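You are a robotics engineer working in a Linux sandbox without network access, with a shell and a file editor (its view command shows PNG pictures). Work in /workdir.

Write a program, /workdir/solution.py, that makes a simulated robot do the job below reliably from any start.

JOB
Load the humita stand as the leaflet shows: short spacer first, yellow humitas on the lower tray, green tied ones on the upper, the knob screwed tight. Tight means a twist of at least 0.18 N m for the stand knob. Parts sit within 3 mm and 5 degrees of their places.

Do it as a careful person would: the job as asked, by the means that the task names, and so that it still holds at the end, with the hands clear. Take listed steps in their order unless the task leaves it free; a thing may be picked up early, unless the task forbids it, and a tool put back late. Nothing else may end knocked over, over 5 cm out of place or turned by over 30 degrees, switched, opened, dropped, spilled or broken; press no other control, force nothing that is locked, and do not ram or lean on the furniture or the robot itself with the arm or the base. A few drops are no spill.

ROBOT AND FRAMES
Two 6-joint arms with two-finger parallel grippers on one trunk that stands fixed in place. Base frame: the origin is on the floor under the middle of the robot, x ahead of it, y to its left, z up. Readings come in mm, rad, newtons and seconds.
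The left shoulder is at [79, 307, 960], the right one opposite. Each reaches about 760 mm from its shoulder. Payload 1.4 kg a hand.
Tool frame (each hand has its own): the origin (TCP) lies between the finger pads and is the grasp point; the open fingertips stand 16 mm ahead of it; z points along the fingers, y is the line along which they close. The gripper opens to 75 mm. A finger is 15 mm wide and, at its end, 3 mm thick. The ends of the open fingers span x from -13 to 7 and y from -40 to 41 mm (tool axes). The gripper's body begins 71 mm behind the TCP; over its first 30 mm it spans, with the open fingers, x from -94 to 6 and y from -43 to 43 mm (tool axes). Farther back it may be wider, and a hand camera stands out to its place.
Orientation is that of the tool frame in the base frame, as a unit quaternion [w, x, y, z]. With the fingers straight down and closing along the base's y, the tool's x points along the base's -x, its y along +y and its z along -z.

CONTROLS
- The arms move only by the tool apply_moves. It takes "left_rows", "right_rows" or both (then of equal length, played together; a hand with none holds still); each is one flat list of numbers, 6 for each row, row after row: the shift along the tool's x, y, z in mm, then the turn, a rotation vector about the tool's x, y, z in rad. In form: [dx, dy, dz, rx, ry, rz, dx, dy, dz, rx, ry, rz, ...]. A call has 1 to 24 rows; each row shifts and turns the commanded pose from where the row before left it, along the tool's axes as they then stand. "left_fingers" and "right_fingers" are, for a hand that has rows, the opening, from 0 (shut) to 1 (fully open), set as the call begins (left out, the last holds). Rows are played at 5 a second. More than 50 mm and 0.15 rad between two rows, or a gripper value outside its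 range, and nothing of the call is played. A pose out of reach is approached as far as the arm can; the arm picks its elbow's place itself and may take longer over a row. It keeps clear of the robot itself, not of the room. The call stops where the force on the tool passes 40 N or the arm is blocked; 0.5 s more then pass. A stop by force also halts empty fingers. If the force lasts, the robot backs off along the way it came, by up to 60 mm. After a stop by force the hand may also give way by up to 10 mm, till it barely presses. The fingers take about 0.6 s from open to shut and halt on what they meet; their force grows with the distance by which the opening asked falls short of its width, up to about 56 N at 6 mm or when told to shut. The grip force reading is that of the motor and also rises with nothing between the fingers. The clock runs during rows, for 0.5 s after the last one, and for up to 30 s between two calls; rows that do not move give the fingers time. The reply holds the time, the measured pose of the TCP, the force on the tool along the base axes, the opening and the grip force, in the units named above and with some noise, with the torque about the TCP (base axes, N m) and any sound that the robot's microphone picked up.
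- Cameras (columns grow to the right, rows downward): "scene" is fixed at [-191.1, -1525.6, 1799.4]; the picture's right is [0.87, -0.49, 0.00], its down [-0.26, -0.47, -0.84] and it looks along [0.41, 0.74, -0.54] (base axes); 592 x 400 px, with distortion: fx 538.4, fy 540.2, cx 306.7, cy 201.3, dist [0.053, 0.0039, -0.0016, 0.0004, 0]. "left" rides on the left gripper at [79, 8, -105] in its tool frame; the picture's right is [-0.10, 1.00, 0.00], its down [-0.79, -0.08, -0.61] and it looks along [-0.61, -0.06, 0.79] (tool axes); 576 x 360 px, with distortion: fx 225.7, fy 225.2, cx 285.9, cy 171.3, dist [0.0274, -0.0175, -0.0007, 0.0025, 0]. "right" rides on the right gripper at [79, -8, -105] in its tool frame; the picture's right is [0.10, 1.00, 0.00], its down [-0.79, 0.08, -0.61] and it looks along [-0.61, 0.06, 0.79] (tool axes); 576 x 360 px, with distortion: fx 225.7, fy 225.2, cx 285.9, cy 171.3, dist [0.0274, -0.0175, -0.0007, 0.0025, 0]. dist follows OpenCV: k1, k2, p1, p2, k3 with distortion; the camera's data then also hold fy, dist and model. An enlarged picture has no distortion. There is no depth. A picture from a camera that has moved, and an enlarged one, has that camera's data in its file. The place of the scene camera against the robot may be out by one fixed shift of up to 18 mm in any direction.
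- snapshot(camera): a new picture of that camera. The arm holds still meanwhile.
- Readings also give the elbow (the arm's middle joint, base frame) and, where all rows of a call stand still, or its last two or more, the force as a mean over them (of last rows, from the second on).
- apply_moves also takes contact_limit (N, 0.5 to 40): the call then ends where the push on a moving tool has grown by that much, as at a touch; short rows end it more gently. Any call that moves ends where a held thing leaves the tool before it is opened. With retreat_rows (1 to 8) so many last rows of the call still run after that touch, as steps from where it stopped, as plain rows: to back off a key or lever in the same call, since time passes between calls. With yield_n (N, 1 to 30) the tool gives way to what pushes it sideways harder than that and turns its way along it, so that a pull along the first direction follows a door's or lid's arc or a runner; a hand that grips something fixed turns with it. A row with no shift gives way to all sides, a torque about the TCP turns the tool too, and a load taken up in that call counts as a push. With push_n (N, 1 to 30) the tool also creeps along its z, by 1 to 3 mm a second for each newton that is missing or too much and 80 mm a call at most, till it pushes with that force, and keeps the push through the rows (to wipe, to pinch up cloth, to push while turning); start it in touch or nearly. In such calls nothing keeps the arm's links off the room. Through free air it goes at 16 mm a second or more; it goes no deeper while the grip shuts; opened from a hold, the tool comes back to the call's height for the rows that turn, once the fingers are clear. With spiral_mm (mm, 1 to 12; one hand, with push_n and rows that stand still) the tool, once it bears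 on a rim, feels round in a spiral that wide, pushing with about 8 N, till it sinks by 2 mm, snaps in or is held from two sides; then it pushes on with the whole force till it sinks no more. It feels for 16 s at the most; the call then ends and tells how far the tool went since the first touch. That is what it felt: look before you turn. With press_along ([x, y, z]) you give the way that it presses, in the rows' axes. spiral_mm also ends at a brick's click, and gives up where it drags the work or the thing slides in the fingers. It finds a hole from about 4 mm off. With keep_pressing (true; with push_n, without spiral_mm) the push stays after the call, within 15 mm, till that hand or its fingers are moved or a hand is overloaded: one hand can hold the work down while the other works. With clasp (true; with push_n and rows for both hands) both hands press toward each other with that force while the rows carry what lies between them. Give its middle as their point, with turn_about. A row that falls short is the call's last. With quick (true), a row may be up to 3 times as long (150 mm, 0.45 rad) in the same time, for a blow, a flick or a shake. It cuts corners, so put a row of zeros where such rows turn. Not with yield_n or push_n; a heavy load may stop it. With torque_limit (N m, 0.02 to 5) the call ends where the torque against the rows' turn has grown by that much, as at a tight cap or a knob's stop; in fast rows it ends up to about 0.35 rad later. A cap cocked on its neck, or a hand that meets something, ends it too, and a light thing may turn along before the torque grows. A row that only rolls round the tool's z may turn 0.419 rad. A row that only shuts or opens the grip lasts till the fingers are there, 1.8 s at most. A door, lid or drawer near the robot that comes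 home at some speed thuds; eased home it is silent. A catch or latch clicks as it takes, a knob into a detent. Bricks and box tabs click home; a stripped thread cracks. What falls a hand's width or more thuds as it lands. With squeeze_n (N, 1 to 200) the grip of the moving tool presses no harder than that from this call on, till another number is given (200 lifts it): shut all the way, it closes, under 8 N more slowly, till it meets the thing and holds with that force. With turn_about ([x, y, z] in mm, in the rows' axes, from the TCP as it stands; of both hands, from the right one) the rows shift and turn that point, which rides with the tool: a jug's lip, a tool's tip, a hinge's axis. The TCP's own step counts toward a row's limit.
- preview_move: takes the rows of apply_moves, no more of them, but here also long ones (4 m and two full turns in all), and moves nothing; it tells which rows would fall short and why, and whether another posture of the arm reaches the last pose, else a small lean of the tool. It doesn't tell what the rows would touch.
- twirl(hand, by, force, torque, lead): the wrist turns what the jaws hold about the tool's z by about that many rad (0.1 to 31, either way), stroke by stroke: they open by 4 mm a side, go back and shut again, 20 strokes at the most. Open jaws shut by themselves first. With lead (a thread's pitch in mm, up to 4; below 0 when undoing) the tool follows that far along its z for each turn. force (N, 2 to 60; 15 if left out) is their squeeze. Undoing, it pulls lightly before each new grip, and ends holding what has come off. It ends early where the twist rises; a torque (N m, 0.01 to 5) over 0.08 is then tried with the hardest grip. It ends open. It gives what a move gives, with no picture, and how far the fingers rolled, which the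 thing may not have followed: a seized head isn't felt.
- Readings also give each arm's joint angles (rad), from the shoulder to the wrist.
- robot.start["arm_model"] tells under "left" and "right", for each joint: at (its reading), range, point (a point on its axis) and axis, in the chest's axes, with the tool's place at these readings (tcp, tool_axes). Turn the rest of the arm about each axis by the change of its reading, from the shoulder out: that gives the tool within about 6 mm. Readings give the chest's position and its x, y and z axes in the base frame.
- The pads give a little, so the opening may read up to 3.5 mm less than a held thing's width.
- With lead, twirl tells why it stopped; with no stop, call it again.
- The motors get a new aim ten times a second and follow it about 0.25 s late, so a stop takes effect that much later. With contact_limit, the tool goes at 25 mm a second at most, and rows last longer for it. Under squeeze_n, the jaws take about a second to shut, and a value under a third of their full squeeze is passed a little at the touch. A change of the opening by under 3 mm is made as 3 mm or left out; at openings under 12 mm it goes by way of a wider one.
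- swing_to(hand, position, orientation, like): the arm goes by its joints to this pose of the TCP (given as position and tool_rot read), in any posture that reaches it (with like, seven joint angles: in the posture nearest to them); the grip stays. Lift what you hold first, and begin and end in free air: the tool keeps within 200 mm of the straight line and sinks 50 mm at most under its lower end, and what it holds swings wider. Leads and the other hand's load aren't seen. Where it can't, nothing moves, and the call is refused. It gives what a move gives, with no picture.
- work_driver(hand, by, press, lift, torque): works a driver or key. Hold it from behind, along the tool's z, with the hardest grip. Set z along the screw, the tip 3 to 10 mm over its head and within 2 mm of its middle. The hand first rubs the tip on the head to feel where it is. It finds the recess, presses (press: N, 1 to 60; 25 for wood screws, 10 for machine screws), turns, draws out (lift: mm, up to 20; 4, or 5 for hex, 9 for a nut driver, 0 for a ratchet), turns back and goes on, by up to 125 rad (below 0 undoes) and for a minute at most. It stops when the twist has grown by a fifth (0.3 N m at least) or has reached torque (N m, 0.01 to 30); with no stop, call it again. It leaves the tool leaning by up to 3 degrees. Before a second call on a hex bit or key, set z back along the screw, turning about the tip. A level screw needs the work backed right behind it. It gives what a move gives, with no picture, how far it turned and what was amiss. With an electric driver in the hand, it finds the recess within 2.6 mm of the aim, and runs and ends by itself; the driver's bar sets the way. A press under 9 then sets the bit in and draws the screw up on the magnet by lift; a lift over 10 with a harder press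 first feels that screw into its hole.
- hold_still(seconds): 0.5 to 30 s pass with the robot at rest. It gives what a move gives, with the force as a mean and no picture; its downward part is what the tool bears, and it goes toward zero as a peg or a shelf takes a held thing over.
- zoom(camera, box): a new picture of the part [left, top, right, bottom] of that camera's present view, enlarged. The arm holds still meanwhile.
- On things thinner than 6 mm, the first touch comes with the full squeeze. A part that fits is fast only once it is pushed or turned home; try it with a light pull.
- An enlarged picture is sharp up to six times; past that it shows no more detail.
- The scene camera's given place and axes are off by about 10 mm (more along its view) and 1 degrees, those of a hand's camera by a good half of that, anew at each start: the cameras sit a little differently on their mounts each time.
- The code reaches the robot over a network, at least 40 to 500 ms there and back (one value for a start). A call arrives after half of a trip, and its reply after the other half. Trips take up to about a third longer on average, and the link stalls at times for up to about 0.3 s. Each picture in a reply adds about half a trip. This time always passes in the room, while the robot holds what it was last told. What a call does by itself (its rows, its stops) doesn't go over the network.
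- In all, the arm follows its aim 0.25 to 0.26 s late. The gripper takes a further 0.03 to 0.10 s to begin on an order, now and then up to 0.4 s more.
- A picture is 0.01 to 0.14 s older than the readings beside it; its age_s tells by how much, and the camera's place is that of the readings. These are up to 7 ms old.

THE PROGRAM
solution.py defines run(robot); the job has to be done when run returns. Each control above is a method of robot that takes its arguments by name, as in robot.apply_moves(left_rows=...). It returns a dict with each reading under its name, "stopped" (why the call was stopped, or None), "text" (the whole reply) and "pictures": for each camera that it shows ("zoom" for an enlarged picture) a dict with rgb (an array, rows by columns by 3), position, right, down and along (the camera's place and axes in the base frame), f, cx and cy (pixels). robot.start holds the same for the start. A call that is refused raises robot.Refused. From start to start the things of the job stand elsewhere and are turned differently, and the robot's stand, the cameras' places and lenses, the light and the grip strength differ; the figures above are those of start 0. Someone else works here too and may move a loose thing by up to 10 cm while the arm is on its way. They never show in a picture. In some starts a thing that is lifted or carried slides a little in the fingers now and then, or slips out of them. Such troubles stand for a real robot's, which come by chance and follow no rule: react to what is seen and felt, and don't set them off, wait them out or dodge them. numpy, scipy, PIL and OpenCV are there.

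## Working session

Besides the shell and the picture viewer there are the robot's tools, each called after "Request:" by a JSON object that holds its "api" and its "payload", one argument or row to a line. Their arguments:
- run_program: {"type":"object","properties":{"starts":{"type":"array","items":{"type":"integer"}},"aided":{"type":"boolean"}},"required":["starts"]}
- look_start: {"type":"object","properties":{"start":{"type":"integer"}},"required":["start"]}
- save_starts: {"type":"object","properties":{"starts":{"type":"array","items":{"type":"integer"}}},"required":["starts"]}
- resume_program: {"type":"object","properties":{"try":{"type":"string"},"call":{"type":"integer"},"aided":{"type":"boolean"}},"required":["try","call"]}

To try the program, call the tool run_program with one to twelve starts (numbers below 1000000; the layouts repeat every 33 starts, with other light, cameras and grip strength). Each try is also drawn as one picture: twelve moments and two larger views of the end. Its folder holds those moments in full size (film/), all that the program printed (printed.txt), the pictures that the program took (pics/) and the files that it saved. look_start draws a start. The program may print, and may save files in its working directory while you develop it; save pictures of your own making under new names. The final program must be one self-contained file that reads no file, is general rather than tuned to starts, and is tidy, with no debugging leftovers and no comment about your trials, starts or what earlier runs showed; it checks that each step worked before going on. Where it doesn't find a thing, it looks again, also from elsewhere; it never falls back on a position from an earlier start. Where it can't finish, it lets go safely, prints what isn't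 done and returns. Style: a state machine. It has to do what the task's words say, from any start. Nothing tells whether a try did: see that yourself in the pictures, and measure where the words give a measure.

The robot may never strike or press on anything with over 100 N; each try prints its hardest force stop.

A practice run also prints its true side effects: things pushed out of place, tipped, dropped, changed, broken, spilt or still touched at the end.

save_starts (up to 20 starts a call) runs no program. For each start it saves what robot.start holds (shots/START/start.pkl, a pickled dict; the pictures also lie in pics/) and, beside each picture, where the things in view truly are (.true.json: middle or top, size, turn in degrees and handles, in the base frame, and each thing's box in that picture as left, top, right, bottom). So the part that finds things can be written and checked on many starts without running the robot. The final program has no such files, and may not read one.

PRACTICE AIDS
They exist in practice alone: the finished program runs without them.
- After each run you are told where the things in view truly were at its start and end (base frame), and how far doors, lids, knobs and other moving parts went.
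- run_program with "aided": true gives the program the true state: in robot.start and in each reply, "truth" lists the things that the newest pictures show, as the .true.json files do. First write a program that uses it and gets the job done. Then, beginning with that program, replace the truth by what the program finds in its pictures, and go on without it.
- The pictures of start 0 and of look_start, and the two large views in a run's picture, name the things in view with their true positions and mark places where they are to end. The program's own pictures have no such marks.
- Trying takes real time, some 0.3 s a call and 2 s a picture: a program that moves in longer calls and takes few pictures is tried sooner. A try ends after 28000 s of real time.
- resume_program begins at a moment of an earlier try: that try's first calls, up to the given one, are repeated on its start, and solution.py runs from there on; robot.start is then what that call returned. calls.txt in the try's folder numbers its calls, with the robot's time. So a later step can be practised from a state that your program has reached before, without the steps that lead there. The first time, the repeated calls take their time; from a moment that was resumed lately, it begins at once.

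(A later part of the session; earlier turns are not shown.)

```bash
cd /workdir && cat src/p7*
```

```text
# ---------------------------------------------------------------- two arms at one table

def rest_joints(side):
    return np.array([0.7 * SIGN[side], -0.15, 1.85, 1.2, 0, 0])


class Cell:
    """The arms and the world that they share; one arm works while the other rests out of its way."""

    def __init__(self, robot):
        self.robot, self.world = robot, World()
        self.arms = [Arm(robot, 'right'), Arm(robot, 'left')]
        self.active = None

    def spread_arms(self):
        for arm in self.arms:
            arm.follow([rest_joints(arm.side)], opening=8)

    def park(self):
        if self.active:
            arm = self.active
            self.travel(arm, arm.cal.tool(rest_joints(arm.side)))
            self.active = None

    def travel(self, arm, T, wait=0, opening=None, margin=16.0):
        """Move a hand to a pose through free air."""
        if self.active is not arm:
            self.park()
            self.active = arm
        if opening is not None and opening > arm.opening:
            arm.opening = opening
        for _ in range(3):
            why = arm.follow(self.world.route(arm, T, margin), 130 if arm.held else 220, wait, opening=opening)
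            arm.check_hold()
            if not why:
                return
            if 'out of reach' not in why:
                break
        raise Trouble('the %s arm was stopped on its way: %s' % (arm.side, why))

    def hover(self, arm, T, opening=None):
        """Travel to where fine work begins, and renew the arm's aim there, since it strays with time."""
        self.travel(arm, T, 2, opening)
        if arm.weight < HEAVY:
            arm.anchor()

    def nearest_arm(self, point):
        """The arm that is to look at a point: the working one, unless it is much farther from it."""
        return min(self.arms, key=lambda arm: max(norm(point - shoulder(arm.side)), 560) - 20 * (arm is self.active))


# ---------------------------------------------------------------- finding and measuring things

TABLE_REGION = (150, -780), (960, 780)
HALF_PICTURES = ([0, 0, 320, 200], [256, 0, 576, 200])
# Hand poses for pictures of the whole table: x, y (outward), z, azimuth (outward) and tilt in degrees.
OVERVIEW = [(300, 430, 1000, 10, 3), (430, 410, 1010, 5, 22), (440, 140, 1010, -15, 22), (300, 130, 1000, -15, 3)]
SECOND_OVERVIEW = [(260, 520, 975, -20, 0), (470, 500, 975, -20, 28), (510, 270, 975, 35, 28),
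                   (480, 80, 975, -50, 30), (260, 260, 965, 0, -5)]


class Eyes:
    """Everything that is done with the hands' cameras."""

    def __init__(self, cell):
        self.cell, self.world = cell, cell.world
        self.calibrator = Calibrator(cell.arms)

    def overview(self, arm, x, y, z, azimuth, tilt):
        s = SIGN[arm.side]
        self.cell.travel(arm, shift(x, y * s, z) @ pointing(deg(azimuth * s), deg(tilt)), wait=3, opening=8)
        views = [View(arm.robot.zoom(camera=arm.side, box=box)['pictures']['zoom'], arm) for box in HALF_PICTURES]
        if len(arm.samples) < 2 * len(OVERVIEW):
            arm.samples += views
            arm.table_colour = table_colour(arm.samples)
        return views

    def sight_tray(self, arm, guess):
        """Add a picture of a tray on the table to the calibration."""
        calibrator = self.calibrator
        known = calibrator.count(arm)
        away = [norm(T[:2, 3] - guess[:2, 3]) for T, _ in calibrator.markers]
        marker = int(np.argmin(away)) if min(away, default=NEVER) < 200 else None
        if marker is not None:
            guess = upright(*guess[:3, 3], yaw_of(calibrator.markers[marker][0]))
        view = photograph(arm, apply(guess, ring(160 if known < 3 else 135)))
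        for pitch in [0] if known else deg([0, -3.5, 3.5, -7, 7]):
            T, count = find_tray(view, view.pitched(guess, pitch), span=60 if known < 3 else 24)
            if T is not None:
                calibrator.add(view, calibrator.add_marker(T, True) if marker is None else marker, T, count)
                calibrator.solve()
                return

    def calibrate_roughly(self, places):
        """Look over the table, and use each tray that shows on the way to calibrate the arms."""
        views = []
        for arm in self.cell.arms:
            for place in places:
                views += self.overview(arm, *place)
                top = TopView(views[-2:], *TABLE_REGION, 4.0)
                near = (norm(top.points - views[-1].eye[:2], axis=-1) < 590) & (top.points[..., 0] > 430)
                for x, y, _, likeness in top.candidates('tray', near, 2):
                    if likeness > (0.6 if self.calibrator.count(arm) else 0.38):
                        self.sight_tray(arm, upright(x, y, TABLE))
        return views

    def sighting_poses(self, arm, count):
        """Postures, as unlike as can be, from which a tray shows well; each with that tray's pose."""
        trays = np.array([T for T, _ in self.calibrator.markers] + [t.pose for t in self.world.of('tray')])
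        trays = trays[[k for k, T in enumerate(trays) if not (norm(trays[:k, :2, 3] - T[:2, 3], axis=1) < 200).any()]]
        r, bearing, z, azimuth, tilt = grid(
            np.arange(300, 620, 50), deg(np.arange(-45, 61, 15)) * -SIGN[arm.side],
            (830, 900, 980) if self.world.of('foot') else (950, 1000), deg(np.arange(-90, 91, 30)),
            deg([-10, 10, 28, 45]))
        x, y, _ = shoulder(arm.side)
        poses = shift(x + r * np.cos(bearing), y + r * np.sin(bearing), z) @ pointing(bearing + azimuth, tilt)
        cameras = poses @ arm.cal.mount
        p = apply(inv(cameras), trays[:, :3, 3])
        far, u, v = norm(p, axis=2), p[..., 0] / p[..., 2], p[..., 1] / p[..., 2]
        shows = ((p[..., 2] > 0) & (abs(u) < 0.8) & (v > -0.55) & (v < 0.3 * abs(u) - 0.05) & (far > 170)
                 & (far < 560) & ((cameras[:, 2, 3, None] - TABLE) / far > 0.48))
        good = np.nonzero(shows.any(1) & (joint_room(arm.cal.joints(poses)) > 0.12))[0]
        good = good[self.world.clearance(arm, poses[good], 10) > 45]
        if not len(good):
            return []
        poses, which = poses[good], np.where(shows, far, np.inf).argmin(1)[good]
        q = arm.cal.joints(poses)
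        features = np.c_[q * (1.5, 1.5, 1.2, 1, 1, 0.7), which]
        picks = [norm(features - features.mean(0), axis=1).argmin()]
        while len(picks) < count:
            picks.append(norm(features[:, None] - features[picks], axis=2).min(1).argmax())
        order = [picks.pop(0)]
        while picks:
            order.append(picks.pop(norm(q[picks] - q[order[-1]], axis=1).argmin()))
        return [(poses[k], trays[which[k]]) for k in order]

    def calibrate(self):
        """Find how the arms truly stand, from many pictures of the trays. True if they agree."""
        calibrator = self.calibrator
        views = self.calibrate_roughly(SECOND_OVERVIEW if self.cell.active else OVERVIEW)
        if not calibrator.markers:
            return False
        self.take_stock(views, 0.6)
        for arm in self.cell.arms[::-1]:
            for T, tray in self.sighting_poses(arm, 10):
                self.cell.travel(arm, T, wait=3, opening=8, margin=30)
                self.sight_tray(arm, tray)
        return min(map(calibrator.count, self.cell.arms)) >= 5 and np.median(np.abs(calibrator.solve())) < 2

    def overviews(self, places):
        """Pictures of the whole table, from both hands."""
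        arms = sorted(self.cell.arms, key=lambda arm: arm is not self.cell.active)
        return [view for arm in arms for place in places for view in self.overview(arm, *place)]

    def refresh(self, views, screens=()):
        """Bring pictures up to the newest calibration, with some clouds blanked out of them."""
        for view in views:
            view.screens, view.layers = list(screens), {}
            view.update()

    def follow_stand(self, views):
        """Find the stand roughly, in case someone has moved it."""
        self.refresh(views)
        world, (foot,) = self.world, self.world.of('foot')
        widest = world.top_tray() or foot
        top = TopView(views, widest.xy - 280, widest.xy + 280, floor=widest.pose[2, 3])
        for x, y, _, likeness in top.candidates(widest.kind, norm(top.points - widest.xy, axis=-1) < 130, 1):
            if likeness > 0.4 and norm((x, y) - widest.xy) > 10:
                world.move_stand(shift(*(x, y) - widest.xy) @ foot.pose)

    def take_stock(self, views, lenience):
        """Find, in pictures of the whole table, all things that lie on it; one that the stand hides keeps its place."""
        world, begun = self.world, self.world.begun
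        earlier = [t for t in world.of(*SMALL, 'tray') if begun and t.on_table]
        world.things = [t for t in world.things if begun and (t.kind in ('board', 'foot') or not t.on_table)]
        stand = [apply(t.pose, ring(8, ROD_TOP)) if t.kind == 'foot' else t.hull(4) for t in world.on_stand()]
        self.refresh(views, [np.vstack(stand)] if world.top_tray() else [])
        top = TopView(views, *TABLE_REGION)
        if not begun:
            world.corners = top.table_outline()
        for kind in COUNTS:
            world.things += find_things(world, top, kind, lenience)
        for thing in earlier:
            taken = [t.prisms()[0] for t in world.of(*SMALL, 'tray') if t.on_table]
            if thing.kind in self.missing() and not top.is_free(thing.xy) and side_gaps(thing.xy, taken) > 10:
                world.things.append(thing)
        if not begun:
            world.back = max([t.xy[0] + SHAPES[t.kind][0][2] for t in world.things] + [520])

    def missing(self):
        return [kind for kind, count in COUNTS.items() if len(self.world.of(kind)) < count]

    def face(self, arm, point, distance, steep, turn=0.0, without=(), spread=15.0, opening=None):
        """Bring the camera to where it sees a point well."""
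        T, cost = self.world.viewpoint(arm, point, distance, deg(steep), deg(turn), without, spread)
        if cost > 100:
            raise Trouble('no place from which to look')
        self.cell.travel(arm, T, wait=3, opening=opening)

    def remeasure(self, arm, thing, reach=7.0):
        """A thing's pose by a picture from where the hand is, or None if it doesn't show where it should."""
        view = photograph(arm, thing.hull(16))
        if thing.kind == 'tray':
            T, _ = find_tray(view, thing.pose, span=24, least=30)
            return T if T is None else upright(*T[:2, 3], thing.pose[2, 3], yaw_of(T))
        T, borne_out = measure(self.world, [view], thing.kind, thing.pose, reach)
        return T if borne_out > 0.5 else None

    def locate(self, arm, thing, opening=None):
        """Measure a loose thing from near by."""
        for turn in (0, 35):
            self.face(arm, apply(thing.pose, (0, 0, 12)), 250 if thing.kind in ('tray', 'foot') else 200, 58, turn,
                      [thing], 48 if thing.kind in HUMITAS else 20, opening)
            if not thing.on_table:
                self.sight_top_tray(arm)
            T = self.remeasure(arm, thing)
            if T is not None:
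                thing.pose = T
                return
        if thing.kind != 'foot' and not thing.fitted:
            self.world.things.remove(thing)
        raise Unseen('the %s is not where it was' % thing.kind)

    def locate_rod(self, arm, whole_turn=False):
        """Measure the rod's top from two sides, and with it the stand."""
        world = self.world
        foot, = world.of('foot')
        covered = max([108] + [t.pose[2, 3] + t.height - TABLE for t in world.on_stand() if t.kind == 'tray'])
        yaws = deg([0] if covered > 125 else np.arange(-45, 45, 1.5) if whole_turn else np.arange(-9, 9.1))
        for turns, reach in (((-35, 35), 4), ((55, -10), 8)):
            views = []
            for turn in turns:
                self.face(arm, apply(foot.pose, (0, 0, 134)), 160, 35, turn, world.on_stand(), 8)
                views.append(photograph(arm, apply(foot.pose, np.vstack([ring(14, 104), ring(14, 152)]))))
            T, clarity = match_edges(views, foot.pose, lambda eye: rod_edges(eye, covered), yaws, reach)
            if clarity > 0.27:
                world.move_stand(upright(*T[:2, 3], TABLE, yaw_of(T)))
                return
        raise Unseen('the rod is not where it was')

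    def sight_top_tray(self, arm):
        """Measure the stand's top tray from where the hand is. Returns the picture if the tray showed in it."""
        tray = self.world.top_tray()
        view = photograph(arm, tray.hull(5))
        for span in (12, 30):
            T, _ = find_tray(view, tray.pose, span, least=25)
            if T is not None:
                self.world.move_top_tray(T)
                return view
        return None

    def views_of_top_tray(self, arm, point, distance, steep, spread=15.0, turns=(0, -35, 35)):
        """Pictures that show the top tray, taken one by one on the way round a point of the stand."""
        for turn in turns:
            self.face(arm, point, distance, steep, turn, self.world.of(*HUMITAS, 'knob', 'tray'), spread)
            view = self.sight_top_tray(arm)
            if view:
                yield view

    def locate_stand(self, arm):
        """Measure the stand, whichever way it is turned."""
        (foot,), tray = self.world.of('foot'), self.world.top_tray()
        if not tray:
            self.locate(arm, foot)
            self.locate_rod(arm, whole_turn=True)
        elif not any(self.views_of_top_tray(arm, apply(tray.pose, (0, 0, 10)), 260, 62)):
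            raise Unseen('the stand is not where it was')
        elif abs(wrap(yaw_of(tray.pose) - yaw_of(foot.pose), np.pi / 2)) > deg(8):
            foot.pose = upright(*foot.xy, TABLE, yaw_of(tray.pose))

    def search_top_tray(self, lenience):
        """Find all loose things that lie on the stand's top tray."""
        world, tray = self.world, self.world.top_tray()
        middle = apply(tray.pose, TRAY_FLOOR * UP)
        views = list(self.views_of_top_tray(self.cell.nearest_arm(middle), middle, 260, 65))
        top = TopView(views, tray.xy - 150, tray.xy + 150, floor=tray.pose[2, 3] + TRAY_FLOOR)
        on_table = world.loose(*SMALL)
        world.things = [t for t in world.things if t not in on_table]
        for kind in HUMITAS + ('knob',) if views else ():
            world.things += find_things(world, top, kind, lenience + 0.15)
        world.things += on_table

    def is_seated(self, arm, thing):
        """Whether a spacer, a tray or the knob shows on the rod at the pose that it is thought to have."""
        if thing.kind in SPACERS:
            return self.spacer_shows(arm, thing)
        if thing.kind == 'knob':
            return self.knob_gap(arm) < THREAD_LENGTH + 4
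        height = thing.pose[2, 3]
        seen = any(self.views_of_top_tray(arm, apply(thing.pose, (0, 0, 10)), 240, 55))
        return seen and abs(thing.pose[2, 3] - height) < 6

    def misplacement(self, arm, humita, thorough=True):
        """How far a humita on the top tray is from its place in the nearest pocket, as a share of what is allowed.

        Only pictures from two sides tell whether one of its ends rests on a fence."""
        world, tray, views = self.world, self.world.top_tray(), []
        point, seen_at = apply(humita.pose, (0, 0, 12)), tray.pose
        across = np.degrees(wrap(yaw_of(humita.pose) + np.pi / 2 - heading(point - shoulder(arm.side)), np.pi))
        for _ in self.views_of_top_tray(arm, point, 220, 50, 52, np.copysign(1, across) * np.array([45, -35, 0])):
            for view in views:
                view.move(tray.pose @ inv(seen_at))
            view, seen_at = photograph(arm, humita.hull(16)), tray.pose
            T, borne_out = measure(world, [view], humita.kind, humita.pose, 5.0)
            if borne_out > 0.5:
                humita.pose = T
                views.append(view)
                for reach in (5.0, 3.0) if len(views) > 1 else ():
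                    T = fit_outline(views, OUTLINES[humita.kind], T if reach < 5 else level(T),
                                    [4, 4, 3, 0.03, 0.1, 0.1], reach, world.barriers(T))[0]
                offset = min(inv(tray.pose @ POCKETS) @ T, key=lambda X: norm(X[:2, 3]))
                share = max(norm(offset[:2, 3]) / 3, abs(wrap(yaw_of(offset), np.pi)) / deg(5),
                            (offset[2, 3] + 45 * abs(offset[2, 0])) / 4.8)
                if len(views) > 1 or share > 1.5 or share < 0.55 and not thorough:
                    break
        if not views:
            raise Unseen('the %s does not show on the tray' % humita.kind)
        humita.pose = T
        return share

    def spacer_shows(self, arm, spacer):
        """Whether a spacer shows at its seat on the rod."""
        for turn in (0, -35, 35):
            self.face(arm, apply(spacer.pose, (0, 0, spacer.height)), 180, 40, turn, self.world.on_stand(), 10)
            view = photograph(arm, spacer.hull(16))
            if match_edges([view], spacer.pose, lambda eye: spacer_edges(eye, spacer.height))[1] > 0.09:
                return True
        return False

    def knob_gap(self, arm):
        """How far the knob stands above the top tray's hub; endless if it does not show there."""
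        knob, tray = self.world.of('knob')[0], self.world.top_tray()
        for _ in self.views_of_top_tray(arm, apply(knob.pose, (0, 0, 5)), 210, 38):
            hub = upright(*apply(tray.pose, (0, 0, tray.height / 2))[:2], tray.pose[2, 3] + tray.height)
            T, borne_out, _ = fit_outline([photograph(arm, knob.hull(14))], OUTLINES['knob'], hub @ shift(z=4),
                                          [0.5, 0.5, 6, 0.02, 0.02, 1e-4], 7.0)
            if borne_out > 0.45:
                knob.pose = upright(*hub[:2, 3], T[2, 3])
                return T[2, 3] - hub[2, 3]
        return np.inf

    def inspect(self, arm):
        """Measure how the held thing sits in the hand. A spacer has play enough on the rod to do without."""
        thing = arm.held
        if thing.kind in SPACERS:
            return
        guess = arm.tool @ inv(thing.grasp)
        view = photograph(arm, thing.hull(10, guess))
        guess = view.tool @ inv(thing.grasp)
        if thing.kind == 'tray':
            T, _ = find_tray(view, guess, least=25)
        elif thing.kind in HUMITAS:
            T, borne_out, _ = fit_outline([view], OUTLINES[thing.kind], guess, [3, 1, 2, 0.02, 0.05, 0.02], 5.0)
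            T = T if borne_out > 0.45 else None
        else:
            T, borne_out, _ = fit_outline([view], OUTLINES['knob'], guess, [5, 5, 2.5, 0.02, 0.02, 1e-4], 3.0, (), 0.2)
            T = T if borne_out > 0.55 else None
        if T is not None:
            thing.grasp = inv(T) @ view.tool
```

```bash
cd /workdir && cat src/p8*
```

```text
# ---------------------------------------------------------------- taking and placing things

# Where a part is tried, one place after the other, till the rod's tip enters it.
PROBES = np.vstack([np.zeros(3), ring(3.3, 0, 6), ring(6.2, 0, 12)])
SHOULDER_PROBES = np.vstack([np.zeros(3), ring(2.3, 0, 6)[[0, 2, 4, 1, 3, 5]]])


class Screwing:
    """Keeps track of the knob on its thread: long strokes while it runs free, small steps at the end."""

    TWIST = 0.27        # N m above that of the running knob, at which it is left

    def __init__(self, gap):
        self.way = gap / THREAD_PITCH * 2 * np.pi       # the turn that should bring it down
        self.turned, self.free, self.wary = 0.0, [0.1], False
        self.seated = None      # how far it had turned when it met the hub
        self.tight = False

    def height(self):
        return max(0.0, self.way - self.turned) * THREAD_PITCH / (2 * np.pi)

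    def hopeful(self):
        return self.turned < self.way + 4 * np.pi

    def step(self):
        """How far the knob may go before the twist is read again."""
        if self.seated:
            return deg(4)
        return deg(12) if self.wary else max(deg(12), self.way - deg(130) - self.turned)

    def note(self, step, torque, stopped):
        """Take in a step and the torque at its end."""
        self.turned += step
        twist = torque - np.median(self.free)
        self.wary = bool(stopped)
        if self.seated:
            self.tight = twist > self.TWIST * (0.7 if self.turned > self.seated + deg(70) else 1)
            self.seated = self.seated if twist > 0.04 else None
        elif twist > 0.08:
            self.seated = self.turned
        elif not stopped:
            self.free.append(torque)


class Hands:
    """Everything that is done with the grippers."""

    def __init__(self, cell, eyes):
        self.cell, self.eyes, self.world = cell, eyes, cell.world

    def rise(self, arm, height, speed=70, wait=0):
        arm.glide(self.world.raised(arm, arm.tool, arm.tool[2, 3] + height), speed, wait)

    def approach(self, arm, thing, grasp):
        """Bring the open hand over a thing, and make sure that it is still there."""
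        world, (wide, close) = self.world, openings(thing.kind)
        for _ in range(2):
            self.eyes.locate(arm, thing, wide)
            T = level(thing.pose) @ grasp
            costs = [crowding_cost(world.changed([thing]), arm, T, opening) for opening in (wide, close)]
            hover = world.raised(arm, T, T[2, 3] + thing.height - GRIPS[thing.kind].corner + 14)
            self.cell.hover(arm, hover, wide if costs[0] < costs[1] + 0.7 else close)
            if not thing.on_table and self.eyes.sight_top_tray(arm):
                break
            seen = self.eyes.remeasure(arm, thing, 5.0)
            if seen is not None:
                thing.pose = seen if thing.kind == 'tray' else shift(*(seen - thing.pose)[:2, 3] / 2) @ thing.pose
                break

    def take(self, arm, thing, grasp, squeeze=None):
        """Close the hand on a thing."""
        grip = GRIPS[thing.kind]
        self.approach(arm, thing, grasp)
        frame, opening = level(thing.pose), arm.opening
        for T in shift(z=[0, 3, 6]) @ frame @ grasp:
            arm.glide(T, 50, wait=1)
            arm.settle(T, level=1.5, height=1.2, turn=deg(1.5), point=PINCH)
            if arm.miss(T, PINCH) > 5:
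                raise Trouble('the hand does not get to the ' + thing.kind)
            arm.rest(2, opening=0, squeeze_n=squeeze or grip.squeeze)
            if arm.width < grip.width + 5:
                break
            arm.rest(2, opening=max(opening, min(75, arm.width + 6)))
        else:
            raise Trouble('the fingers do not close on the ' + thing.kind)
        across = arm.tool[:3, 1]
        frame[:2, 3] -= across[:2] * apply(inv(arm.tool), frame[:3, 3] + (grip.corner + 8) * UP)[1]
        if thing.kind in HUMITAS + ('foot',):
            frame = frame @ spin(2, wrap(heading(across) - yaw_of(frame), np.pi / 2))
        thing.grasp = inv(frame) @ arm.tool
        arm.held, arm.weight = thing, grip.weight
        arm.check_hold()

    def lift(self, arm):
        """Lift the held thing; a tray is first drawn out from under the stand."""
        for tray in self.world.of('tray'):
            away = np.r_[arm.held.xy - tray.xy, 0]
            if tray.fitted and arm.held.kind == 'tray' and norm(away) < TRAYS_APART - 5:
                arm.glide(shift(z=9) @ arm.tool, 30, wait=1)
                arm.glide(shift(*away * (TRAYS_APART / norm(away) - 1)) @ arm.tool, 50, wait=1)
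        self.rise(arm, 25, 50, wait=2)
        self.eyes.inspect(arm)

    def let_go(self, arm, at, rise):
        """Open the fingers and lift the hand off what it held."""
        arm.rest(2, opening=openings(arm.held.kind)[1] + 2)
        thing = arm.part_with()
        if thing.kind == 'foot':
            self.world.move_stand(at)
        thing.pose = at
        self.rise(arm, rise)

    def slide(self, arm, target):
        """Slide the held foot over the table, bearing most of its weight."""
        foot = arm.held
        arm.glide(arm.tool, wait=2)
        for attempt in range(4):
            now = arm.tool @ inv(foot.grasp)
            way = (target - now)[:3, 3] * (1, 1, 0)
            if norm(way) < 3 and abs(wrap(yaw_of(target) - yaw_of(now))) < deg(5):
                break
            arm.push = way / norm(way) * (0.6 + 0.5 * attempt)
            arm.glide(target @ foot.grasp, 45, wait=1)
        self.leave_foot(arm)

    def leave_foot(self, arm):
        arm.weight, arm.push = 0.0, np.zeros(3)
        arm.glide(arm.tool, wait=2)
        at = arm.tool @ inv(arm.held.grasp)
        self.let_go(arm, upright(*at[:2, 3], TABLE, yaw_of(at)), 65)

    def draw_in(self, arm, thing):
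        """Sweep a far thing nearer."""
        self.eyes.locate(arm, thing, 75)
        stroke = best_sweep(self.world, [arm], thing, 2)
        if not stroke:
            raise Trouble('no room to draw the %s nearer' % thing.kind)
        self.cell.hover(arm, self.world.raised(arm, stroke.path[0], stroke.path[0][2, 3] + 45))
        arm.follow(arm.through(shift(z=[25, 10, 0]) @ stroke.path[0]), 40, wait=1)
        arm.settle(stroke.path[0], level=4, height=2, turn=deg(2), point=PINCH, tries=3)
        arm.follow(arm.through(stroke.path), 35, wait=1)
        thing.pose = stroke.target
        arm.follow(arm.through(shift(z=[0, 15, 50]) @ arm.tool @ shift(x=-12, z=-8)), 50)

    def carry(self, arm, target, height):
        """Bring the held thing to some height over a target."""
        T = target @ arm.held.grasp
        self.cell.hover(arm, self.world.raised(arm, T, T[2, 3] + height, 0))
        self.eyes.inspect(arm)

    def set_down(self, arm, target):
        """Lower the held thing to a target on the table beneath it, and let go."""
        thing = arm.held
        T = shift(z=4 if thing.kind in HUMITAS else 1.2) @ target @ thing.grasp
        arm.glide(shift(z=6) @ T, 50, wait=1)
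        arm.glide(T, 30, wait=1)
        arm.settle(T, 3.0, 1.5, point=apply(inv(thing.grasp), (0, 0, 5)))
        if thing.kind == 'tray':
            arm.weight = 0.0
            arm.glide(shift(z=-1.5) @ arm.tool, 20, wait=1)
        self.leave(arm, target[2, 3])

    def leave(self, arm, z):
        """Let the held thing come to rest at a height, and lift the hand clear of it."""
        at, kind = arm.tool @ inv(arm.held.grasp), arm.held.kind
        self.let_go(arm, upright(*at[:2, 3], z, yaw_of(at)), arm.held.height - GRIPS[kind].corner + 14)

    def put(self, arm, target):
        """Put the held thing down on the table."""
        way = (arm.tool @ inv(arm.held.grasp) - target)[:3, 3]
        if norm(way[:2]) > 15 or way[2] > 40:
            self.carry(arm, target, 30)
        self.set_down(arm, target)

    def lay(self, arm, pocket):
        """Lay the held humita in a pocket of the top tray, looking at the tray anew after each step down."""
        tray, humita = self.world.top_tray(), arm.held
        self.carry(arm, tray.pose @ pocket, 36)
        centre = apply(inv(humita.grasp), (0, 0, 5))
        ahead = np.sign(humita.grasp[1, 1]) * (1.1 - 1.7 * lean(humita.grasp))      # it lands so far beyond its place

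        def aim(height):
            return shift(z=height) @ tray.pose @ pocket @ shift(x=-ahead) @ humita.grasp

        self.eyes.sight_top_tray(arm)
        arm.glide(aim(13), 50, wait=1)
        self.eyes.sight_top_tray(arm)
        arm.settle(aim(13), level=1.3, height=2.5, point=centre, tries=3)
        arm.glide(aim(4), 30, wait=1)
        for _ in range(3):
            arm.settle(aim(4), level=0.9, height=2.0, point=centre, tries=4)
            if not self.eyes.sight_top_tray(arm) or arm.miss(aim(4), centre, axes=2) < 1.0:
                break
        floor = (tray.pose @ pocket)[2, 3]
        if (arm.tool @ inv(humita.grasp))[2, 3] > floor + 12:
            raise Trouble('the %s does not go down into its pocket' % humita.kind)
        self.leave(arm, floor)

    def sink(self, arm, seat, z, slack):
        """Lower the held part along the rod to a height, pressing lightly if need be. True if it got there."""
        for force in (0.0, 2.0):
            arm.push = -force * UP
            arm.glide(shift(z=z - seat[2, 3]) @ seat @ arm.held.grasp, 25, wait=1)
            arm.push = np.zeros(3)
            if (arm.tool @ inv(arm.held.grasp))[2, 3] < z + slack:
                return True
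        return False

    def is_caught(self, arm):
        """Whether the held part stays where it is when the hand, bearing on nothing, draws it to and fro."""
        here, ends = shift(z=1.5) @ arm.tool, []
        for aside in (9, -9):
            arm.glide(here @ shift(y=aside), 30, wait=1)
            ends.append(arm.tool[:3, 3])
        return norm(ends[0] - ends[1]) < 9

    def enters(self, arm, seat):
        """Lower the held part from over the rod. True if the rod's tip has entered it."""
        if arm.held.kind != 'knob':
            return self.sink(arm, seat, TABLE + ROD_TOP - 12, 6.0)
        return (self.sink(arm, seat, TABLE + ROD_TOP - 8.5, 3.0)
                or (arm.tool @ inv(arm.held.grasp))[2, 3] < TABLE + ROD_TOP - 1 and self.is_caught(arm))

    def find_tip(self, arm, seat):
        """Lower the held part over the rod's tip, feeling round for it. Returns the seat as it was felt."""
        thing = arm.held
        self.carry(arm, over_rod(seat), 6)
        for probe in shift(*PROBES.T) @ seat:
            above = over_rod(probe) @ thing.grasp
            arm.glide(above, 30, wait=1)
            arm.settle(above, level=0.7, height=3, turn=deg(0.7), point=inv(thing.grasp)[:3, 3])
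            if self.enters(arm, probe):
                return probe
            arm.glide(above, 30)
        raise Trouble('the %s does not go over the rod' % thing.kind)

    def rub(self, arm, seat, azimuth):
        """Push the held part slowly to and fro across the rod, bearing on it lightly and turning it a little."""
        height, commands = (arm.tool @ inv(arm.held.grasp))[2, 3] - 6, []
        for a, yaw in zip(azimuth + deg([0, 180, 60, 240, 120, 300]), deg([3, -3, 6, -6, 9, 0])):
            q = arm.cal.joints(shift(z=height - seat[2, 3]) @ seat @ spin(2, yaw) @ arm.held.grasp)
            for force in (0.8, 1.8, 2.8, 2.8):
                arm.push = np.array([force * np.cos(a), force * np.sin(a), -0.4])
                commands.append(q + arm.sag(q))
        arm.push = np.zeros(3)
        arm.send(commands + [q + arm.sag(q)], 1)

    def pass_shoulder(self, arm, seat):
        """Get the held part from the round stud onto the square rod. Returns the seat as it was felt."""
        for k, probe in enumerate(shift(*SHOULDER_PROBES.T) @ seat):
            if k:
                arm.glide(shift(z=TABLE + 137 - seat[2, 3]) @ probe @ arm.held.grasp, 25, wait=1)
            if self.sink(arm, probe, TABLE + 118, 5.0):
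                return probe
            self.rub(arm, probe, deg(30) * k)
            if self.sink(arm, probe, TABLE + 118, 5.0):
                return probe
        return None

    def thread(self, arm, seat):
        """Lower the held spacer or tray down the rod."""
        thing = arm.held
        felt = self.pass_shoulder(arm, self.find_tip(arm, seat))
        end = release_pose(thing.kind, shift(z=1.5) @ seat, thing.grasp)[2, 3]
        for z in [z for z in TABLE + np.array([95, 70]) if z > end + 6] + [end] if felt is not None else ():
            felt = shift(*(arm.tool @ inv(thing.grasp) - felt)[:2, 3] / 2) @ felt
            if not self.sink(arm, felt, z, 5.0):
                self.rub(arm, felt, 0.0)
                if not self.sink(arm, felt, z, 7.0):
                    felt = None
                    break
        if felt is None:
            arm.glide(over_rod(seat) @ thing.grasp, 25)
            raise Trouble('the %s sticks on the rod' % thing.kind)
        self.let_go(arm, seat, TABLE + ROD_TOP + 25 - arm.tool[2, 3])

    def turn_tray(self, arm, tray, grasp, yaw):
        """Take the top tray by its hub, and turn it in its play on the rod to a yaw."""
        self.take(arm, tray, grasp, 15)
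        arm.part_with()
        for attempt in range(3):
            seen = self.eyes.sight_top_tray(arm)
            miss, hub = wrap(yaw - yaw_of(tray.pose), np.pi / 2), shift(*tray.pose[:3, 3])
            if attempt and not seen or abs(miss) < deg(0.4):
                break
            T = hub @ spin(2, miss) @ inv(hub) @ arm.tool
            arm.glide(T, 25, wait=1)
            arm.settle(T, level=1.5, height=2.5, turn=deg(0.5), point=PINCH, tries=2)
        arm.rest(3, opening=openings('tray')[1] + 2)
        self.rise(arm, TABLE + ROD_TOP + 25 - arm.tool[2, 3])

    def roll(self, arm, centre, grasp, start, end, speed=200, wait=0, **options):
        """Swing the hand round the knob's axis. Returns why it was stopped, or None."""
        yaws = np.linspace(start, end, int(abs(end - start) / deg(4)) + 2)[1:]
        return arm.follow(arm.through(centre @ spin(2, yaws) @ grasp), speed, wait, **options)

    def start_knob(self, arm, seat):
        """Set the held knob on the stud, and give it a first turn."""
        first, last = widest_turn(self.world, arm, over_rod(seat), arm.held.grasp)
        last = max(last, first - 4 * KNOB_FACE)
        felt = self.find_tip(arm, seat @ spin(2, first)) @ spin(2, -first)
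        arm.push = -2.0 * UP
        self.roll(arm, felt @ shift(z=THREAD_LENGTH), arm.held.grasp, first, last, 150)
        arm.push = np.zeros(3)
        arm.glide(arm.tool, wait=1)
        self.let_go(arm, seat @ shift(z=THREAD_LENGTH), 35)

    def screw(self, arm, centre, grasp, first, stroke, gap):
        """Turn the knob clockwise, stroke by stroke, till it is tight; gap is how high it stands now."""
        wide, screwing = openings('knob')[0], Screwing(gap)
        start = centre @ shift(z=gap) @ spin(2, first) @ grasp
        self.cell.hover(arm, self.world.raised(arm, start, start[2, 3] + 30), wide)
        arm.glide(start, 50, wait=2)
        while screwing.hopeful():
            arm.rest(2, opening=0, squeeze_n=32)
            if abs(arm.width - GRIPS['knob'].width) > 4:
                raise Trouble('the knob is not between the fingers')
            yaw = first
            while yaw > first - stroke + 0.01 and not screwing.tight:
                step, quick = min(screwing.step(), yaw - first + stroke), screwing.step() > deg(20)
                arm.push = -2.0 * UP * (screwing.turned < 2 * np.pi)
                stopped = self.roll(arm, centre @ shift(z=screwing.height()), grasp, yaw, yaw - step,
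                                    *(220, 0) if quick else (120, 2), **({'torque_limit': 0.25} if quick else {}))
                arm.push = np.zeros(3)
                step = wrap(yaw - yaw_of(arm.tool @ inv(grasp))) if stopped else step
                screwing.note(step, arm.moment[2], stopped)
                yaw -= step
            here = centre @ shift(z=screwing.height())
            if screwing.seated:
                self.roll(arm, here, grasp, yaw, yaw + deg(2.5), 100)
            arm.rest(2, opening=wide)
            if screwing.tight:
                break
            self.roll(arm, here, grasp, yaw, first, 250, 1)
        self.rise(arm, 35)
        if not screwing.tight:
            raise Trouble('the knob does not get tight')

    def withdraw(self, arm, places):
        """Get the hand free. What it holds goes to the first of the places that it gets to, or else straight down."""
        arm.push = np.zeros(3)
        if not arm.held:
            arm.rest(2, opening=min(75, max(arm.opening, arm.width + 12)))
            return self.rise(arm, 50)
        if arm.held.kind == 'foot':
            return self.leave_foot(arm)
        for place in places:
            try:
                return self.put(arm, place)
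            except Trouble:
                if not arm.held:
                    raise
        at = arm.tool @ inv(arm.held.grasp)
        z = self.world.support(arm.held.kind, at)[0]
        arm.follow(arm.through(shift(z=np.linspace(0, z + 2 - at[2, 3], 12)) @ arm.tool), 40, wait=2)
        return self.leave(arm, z)
```

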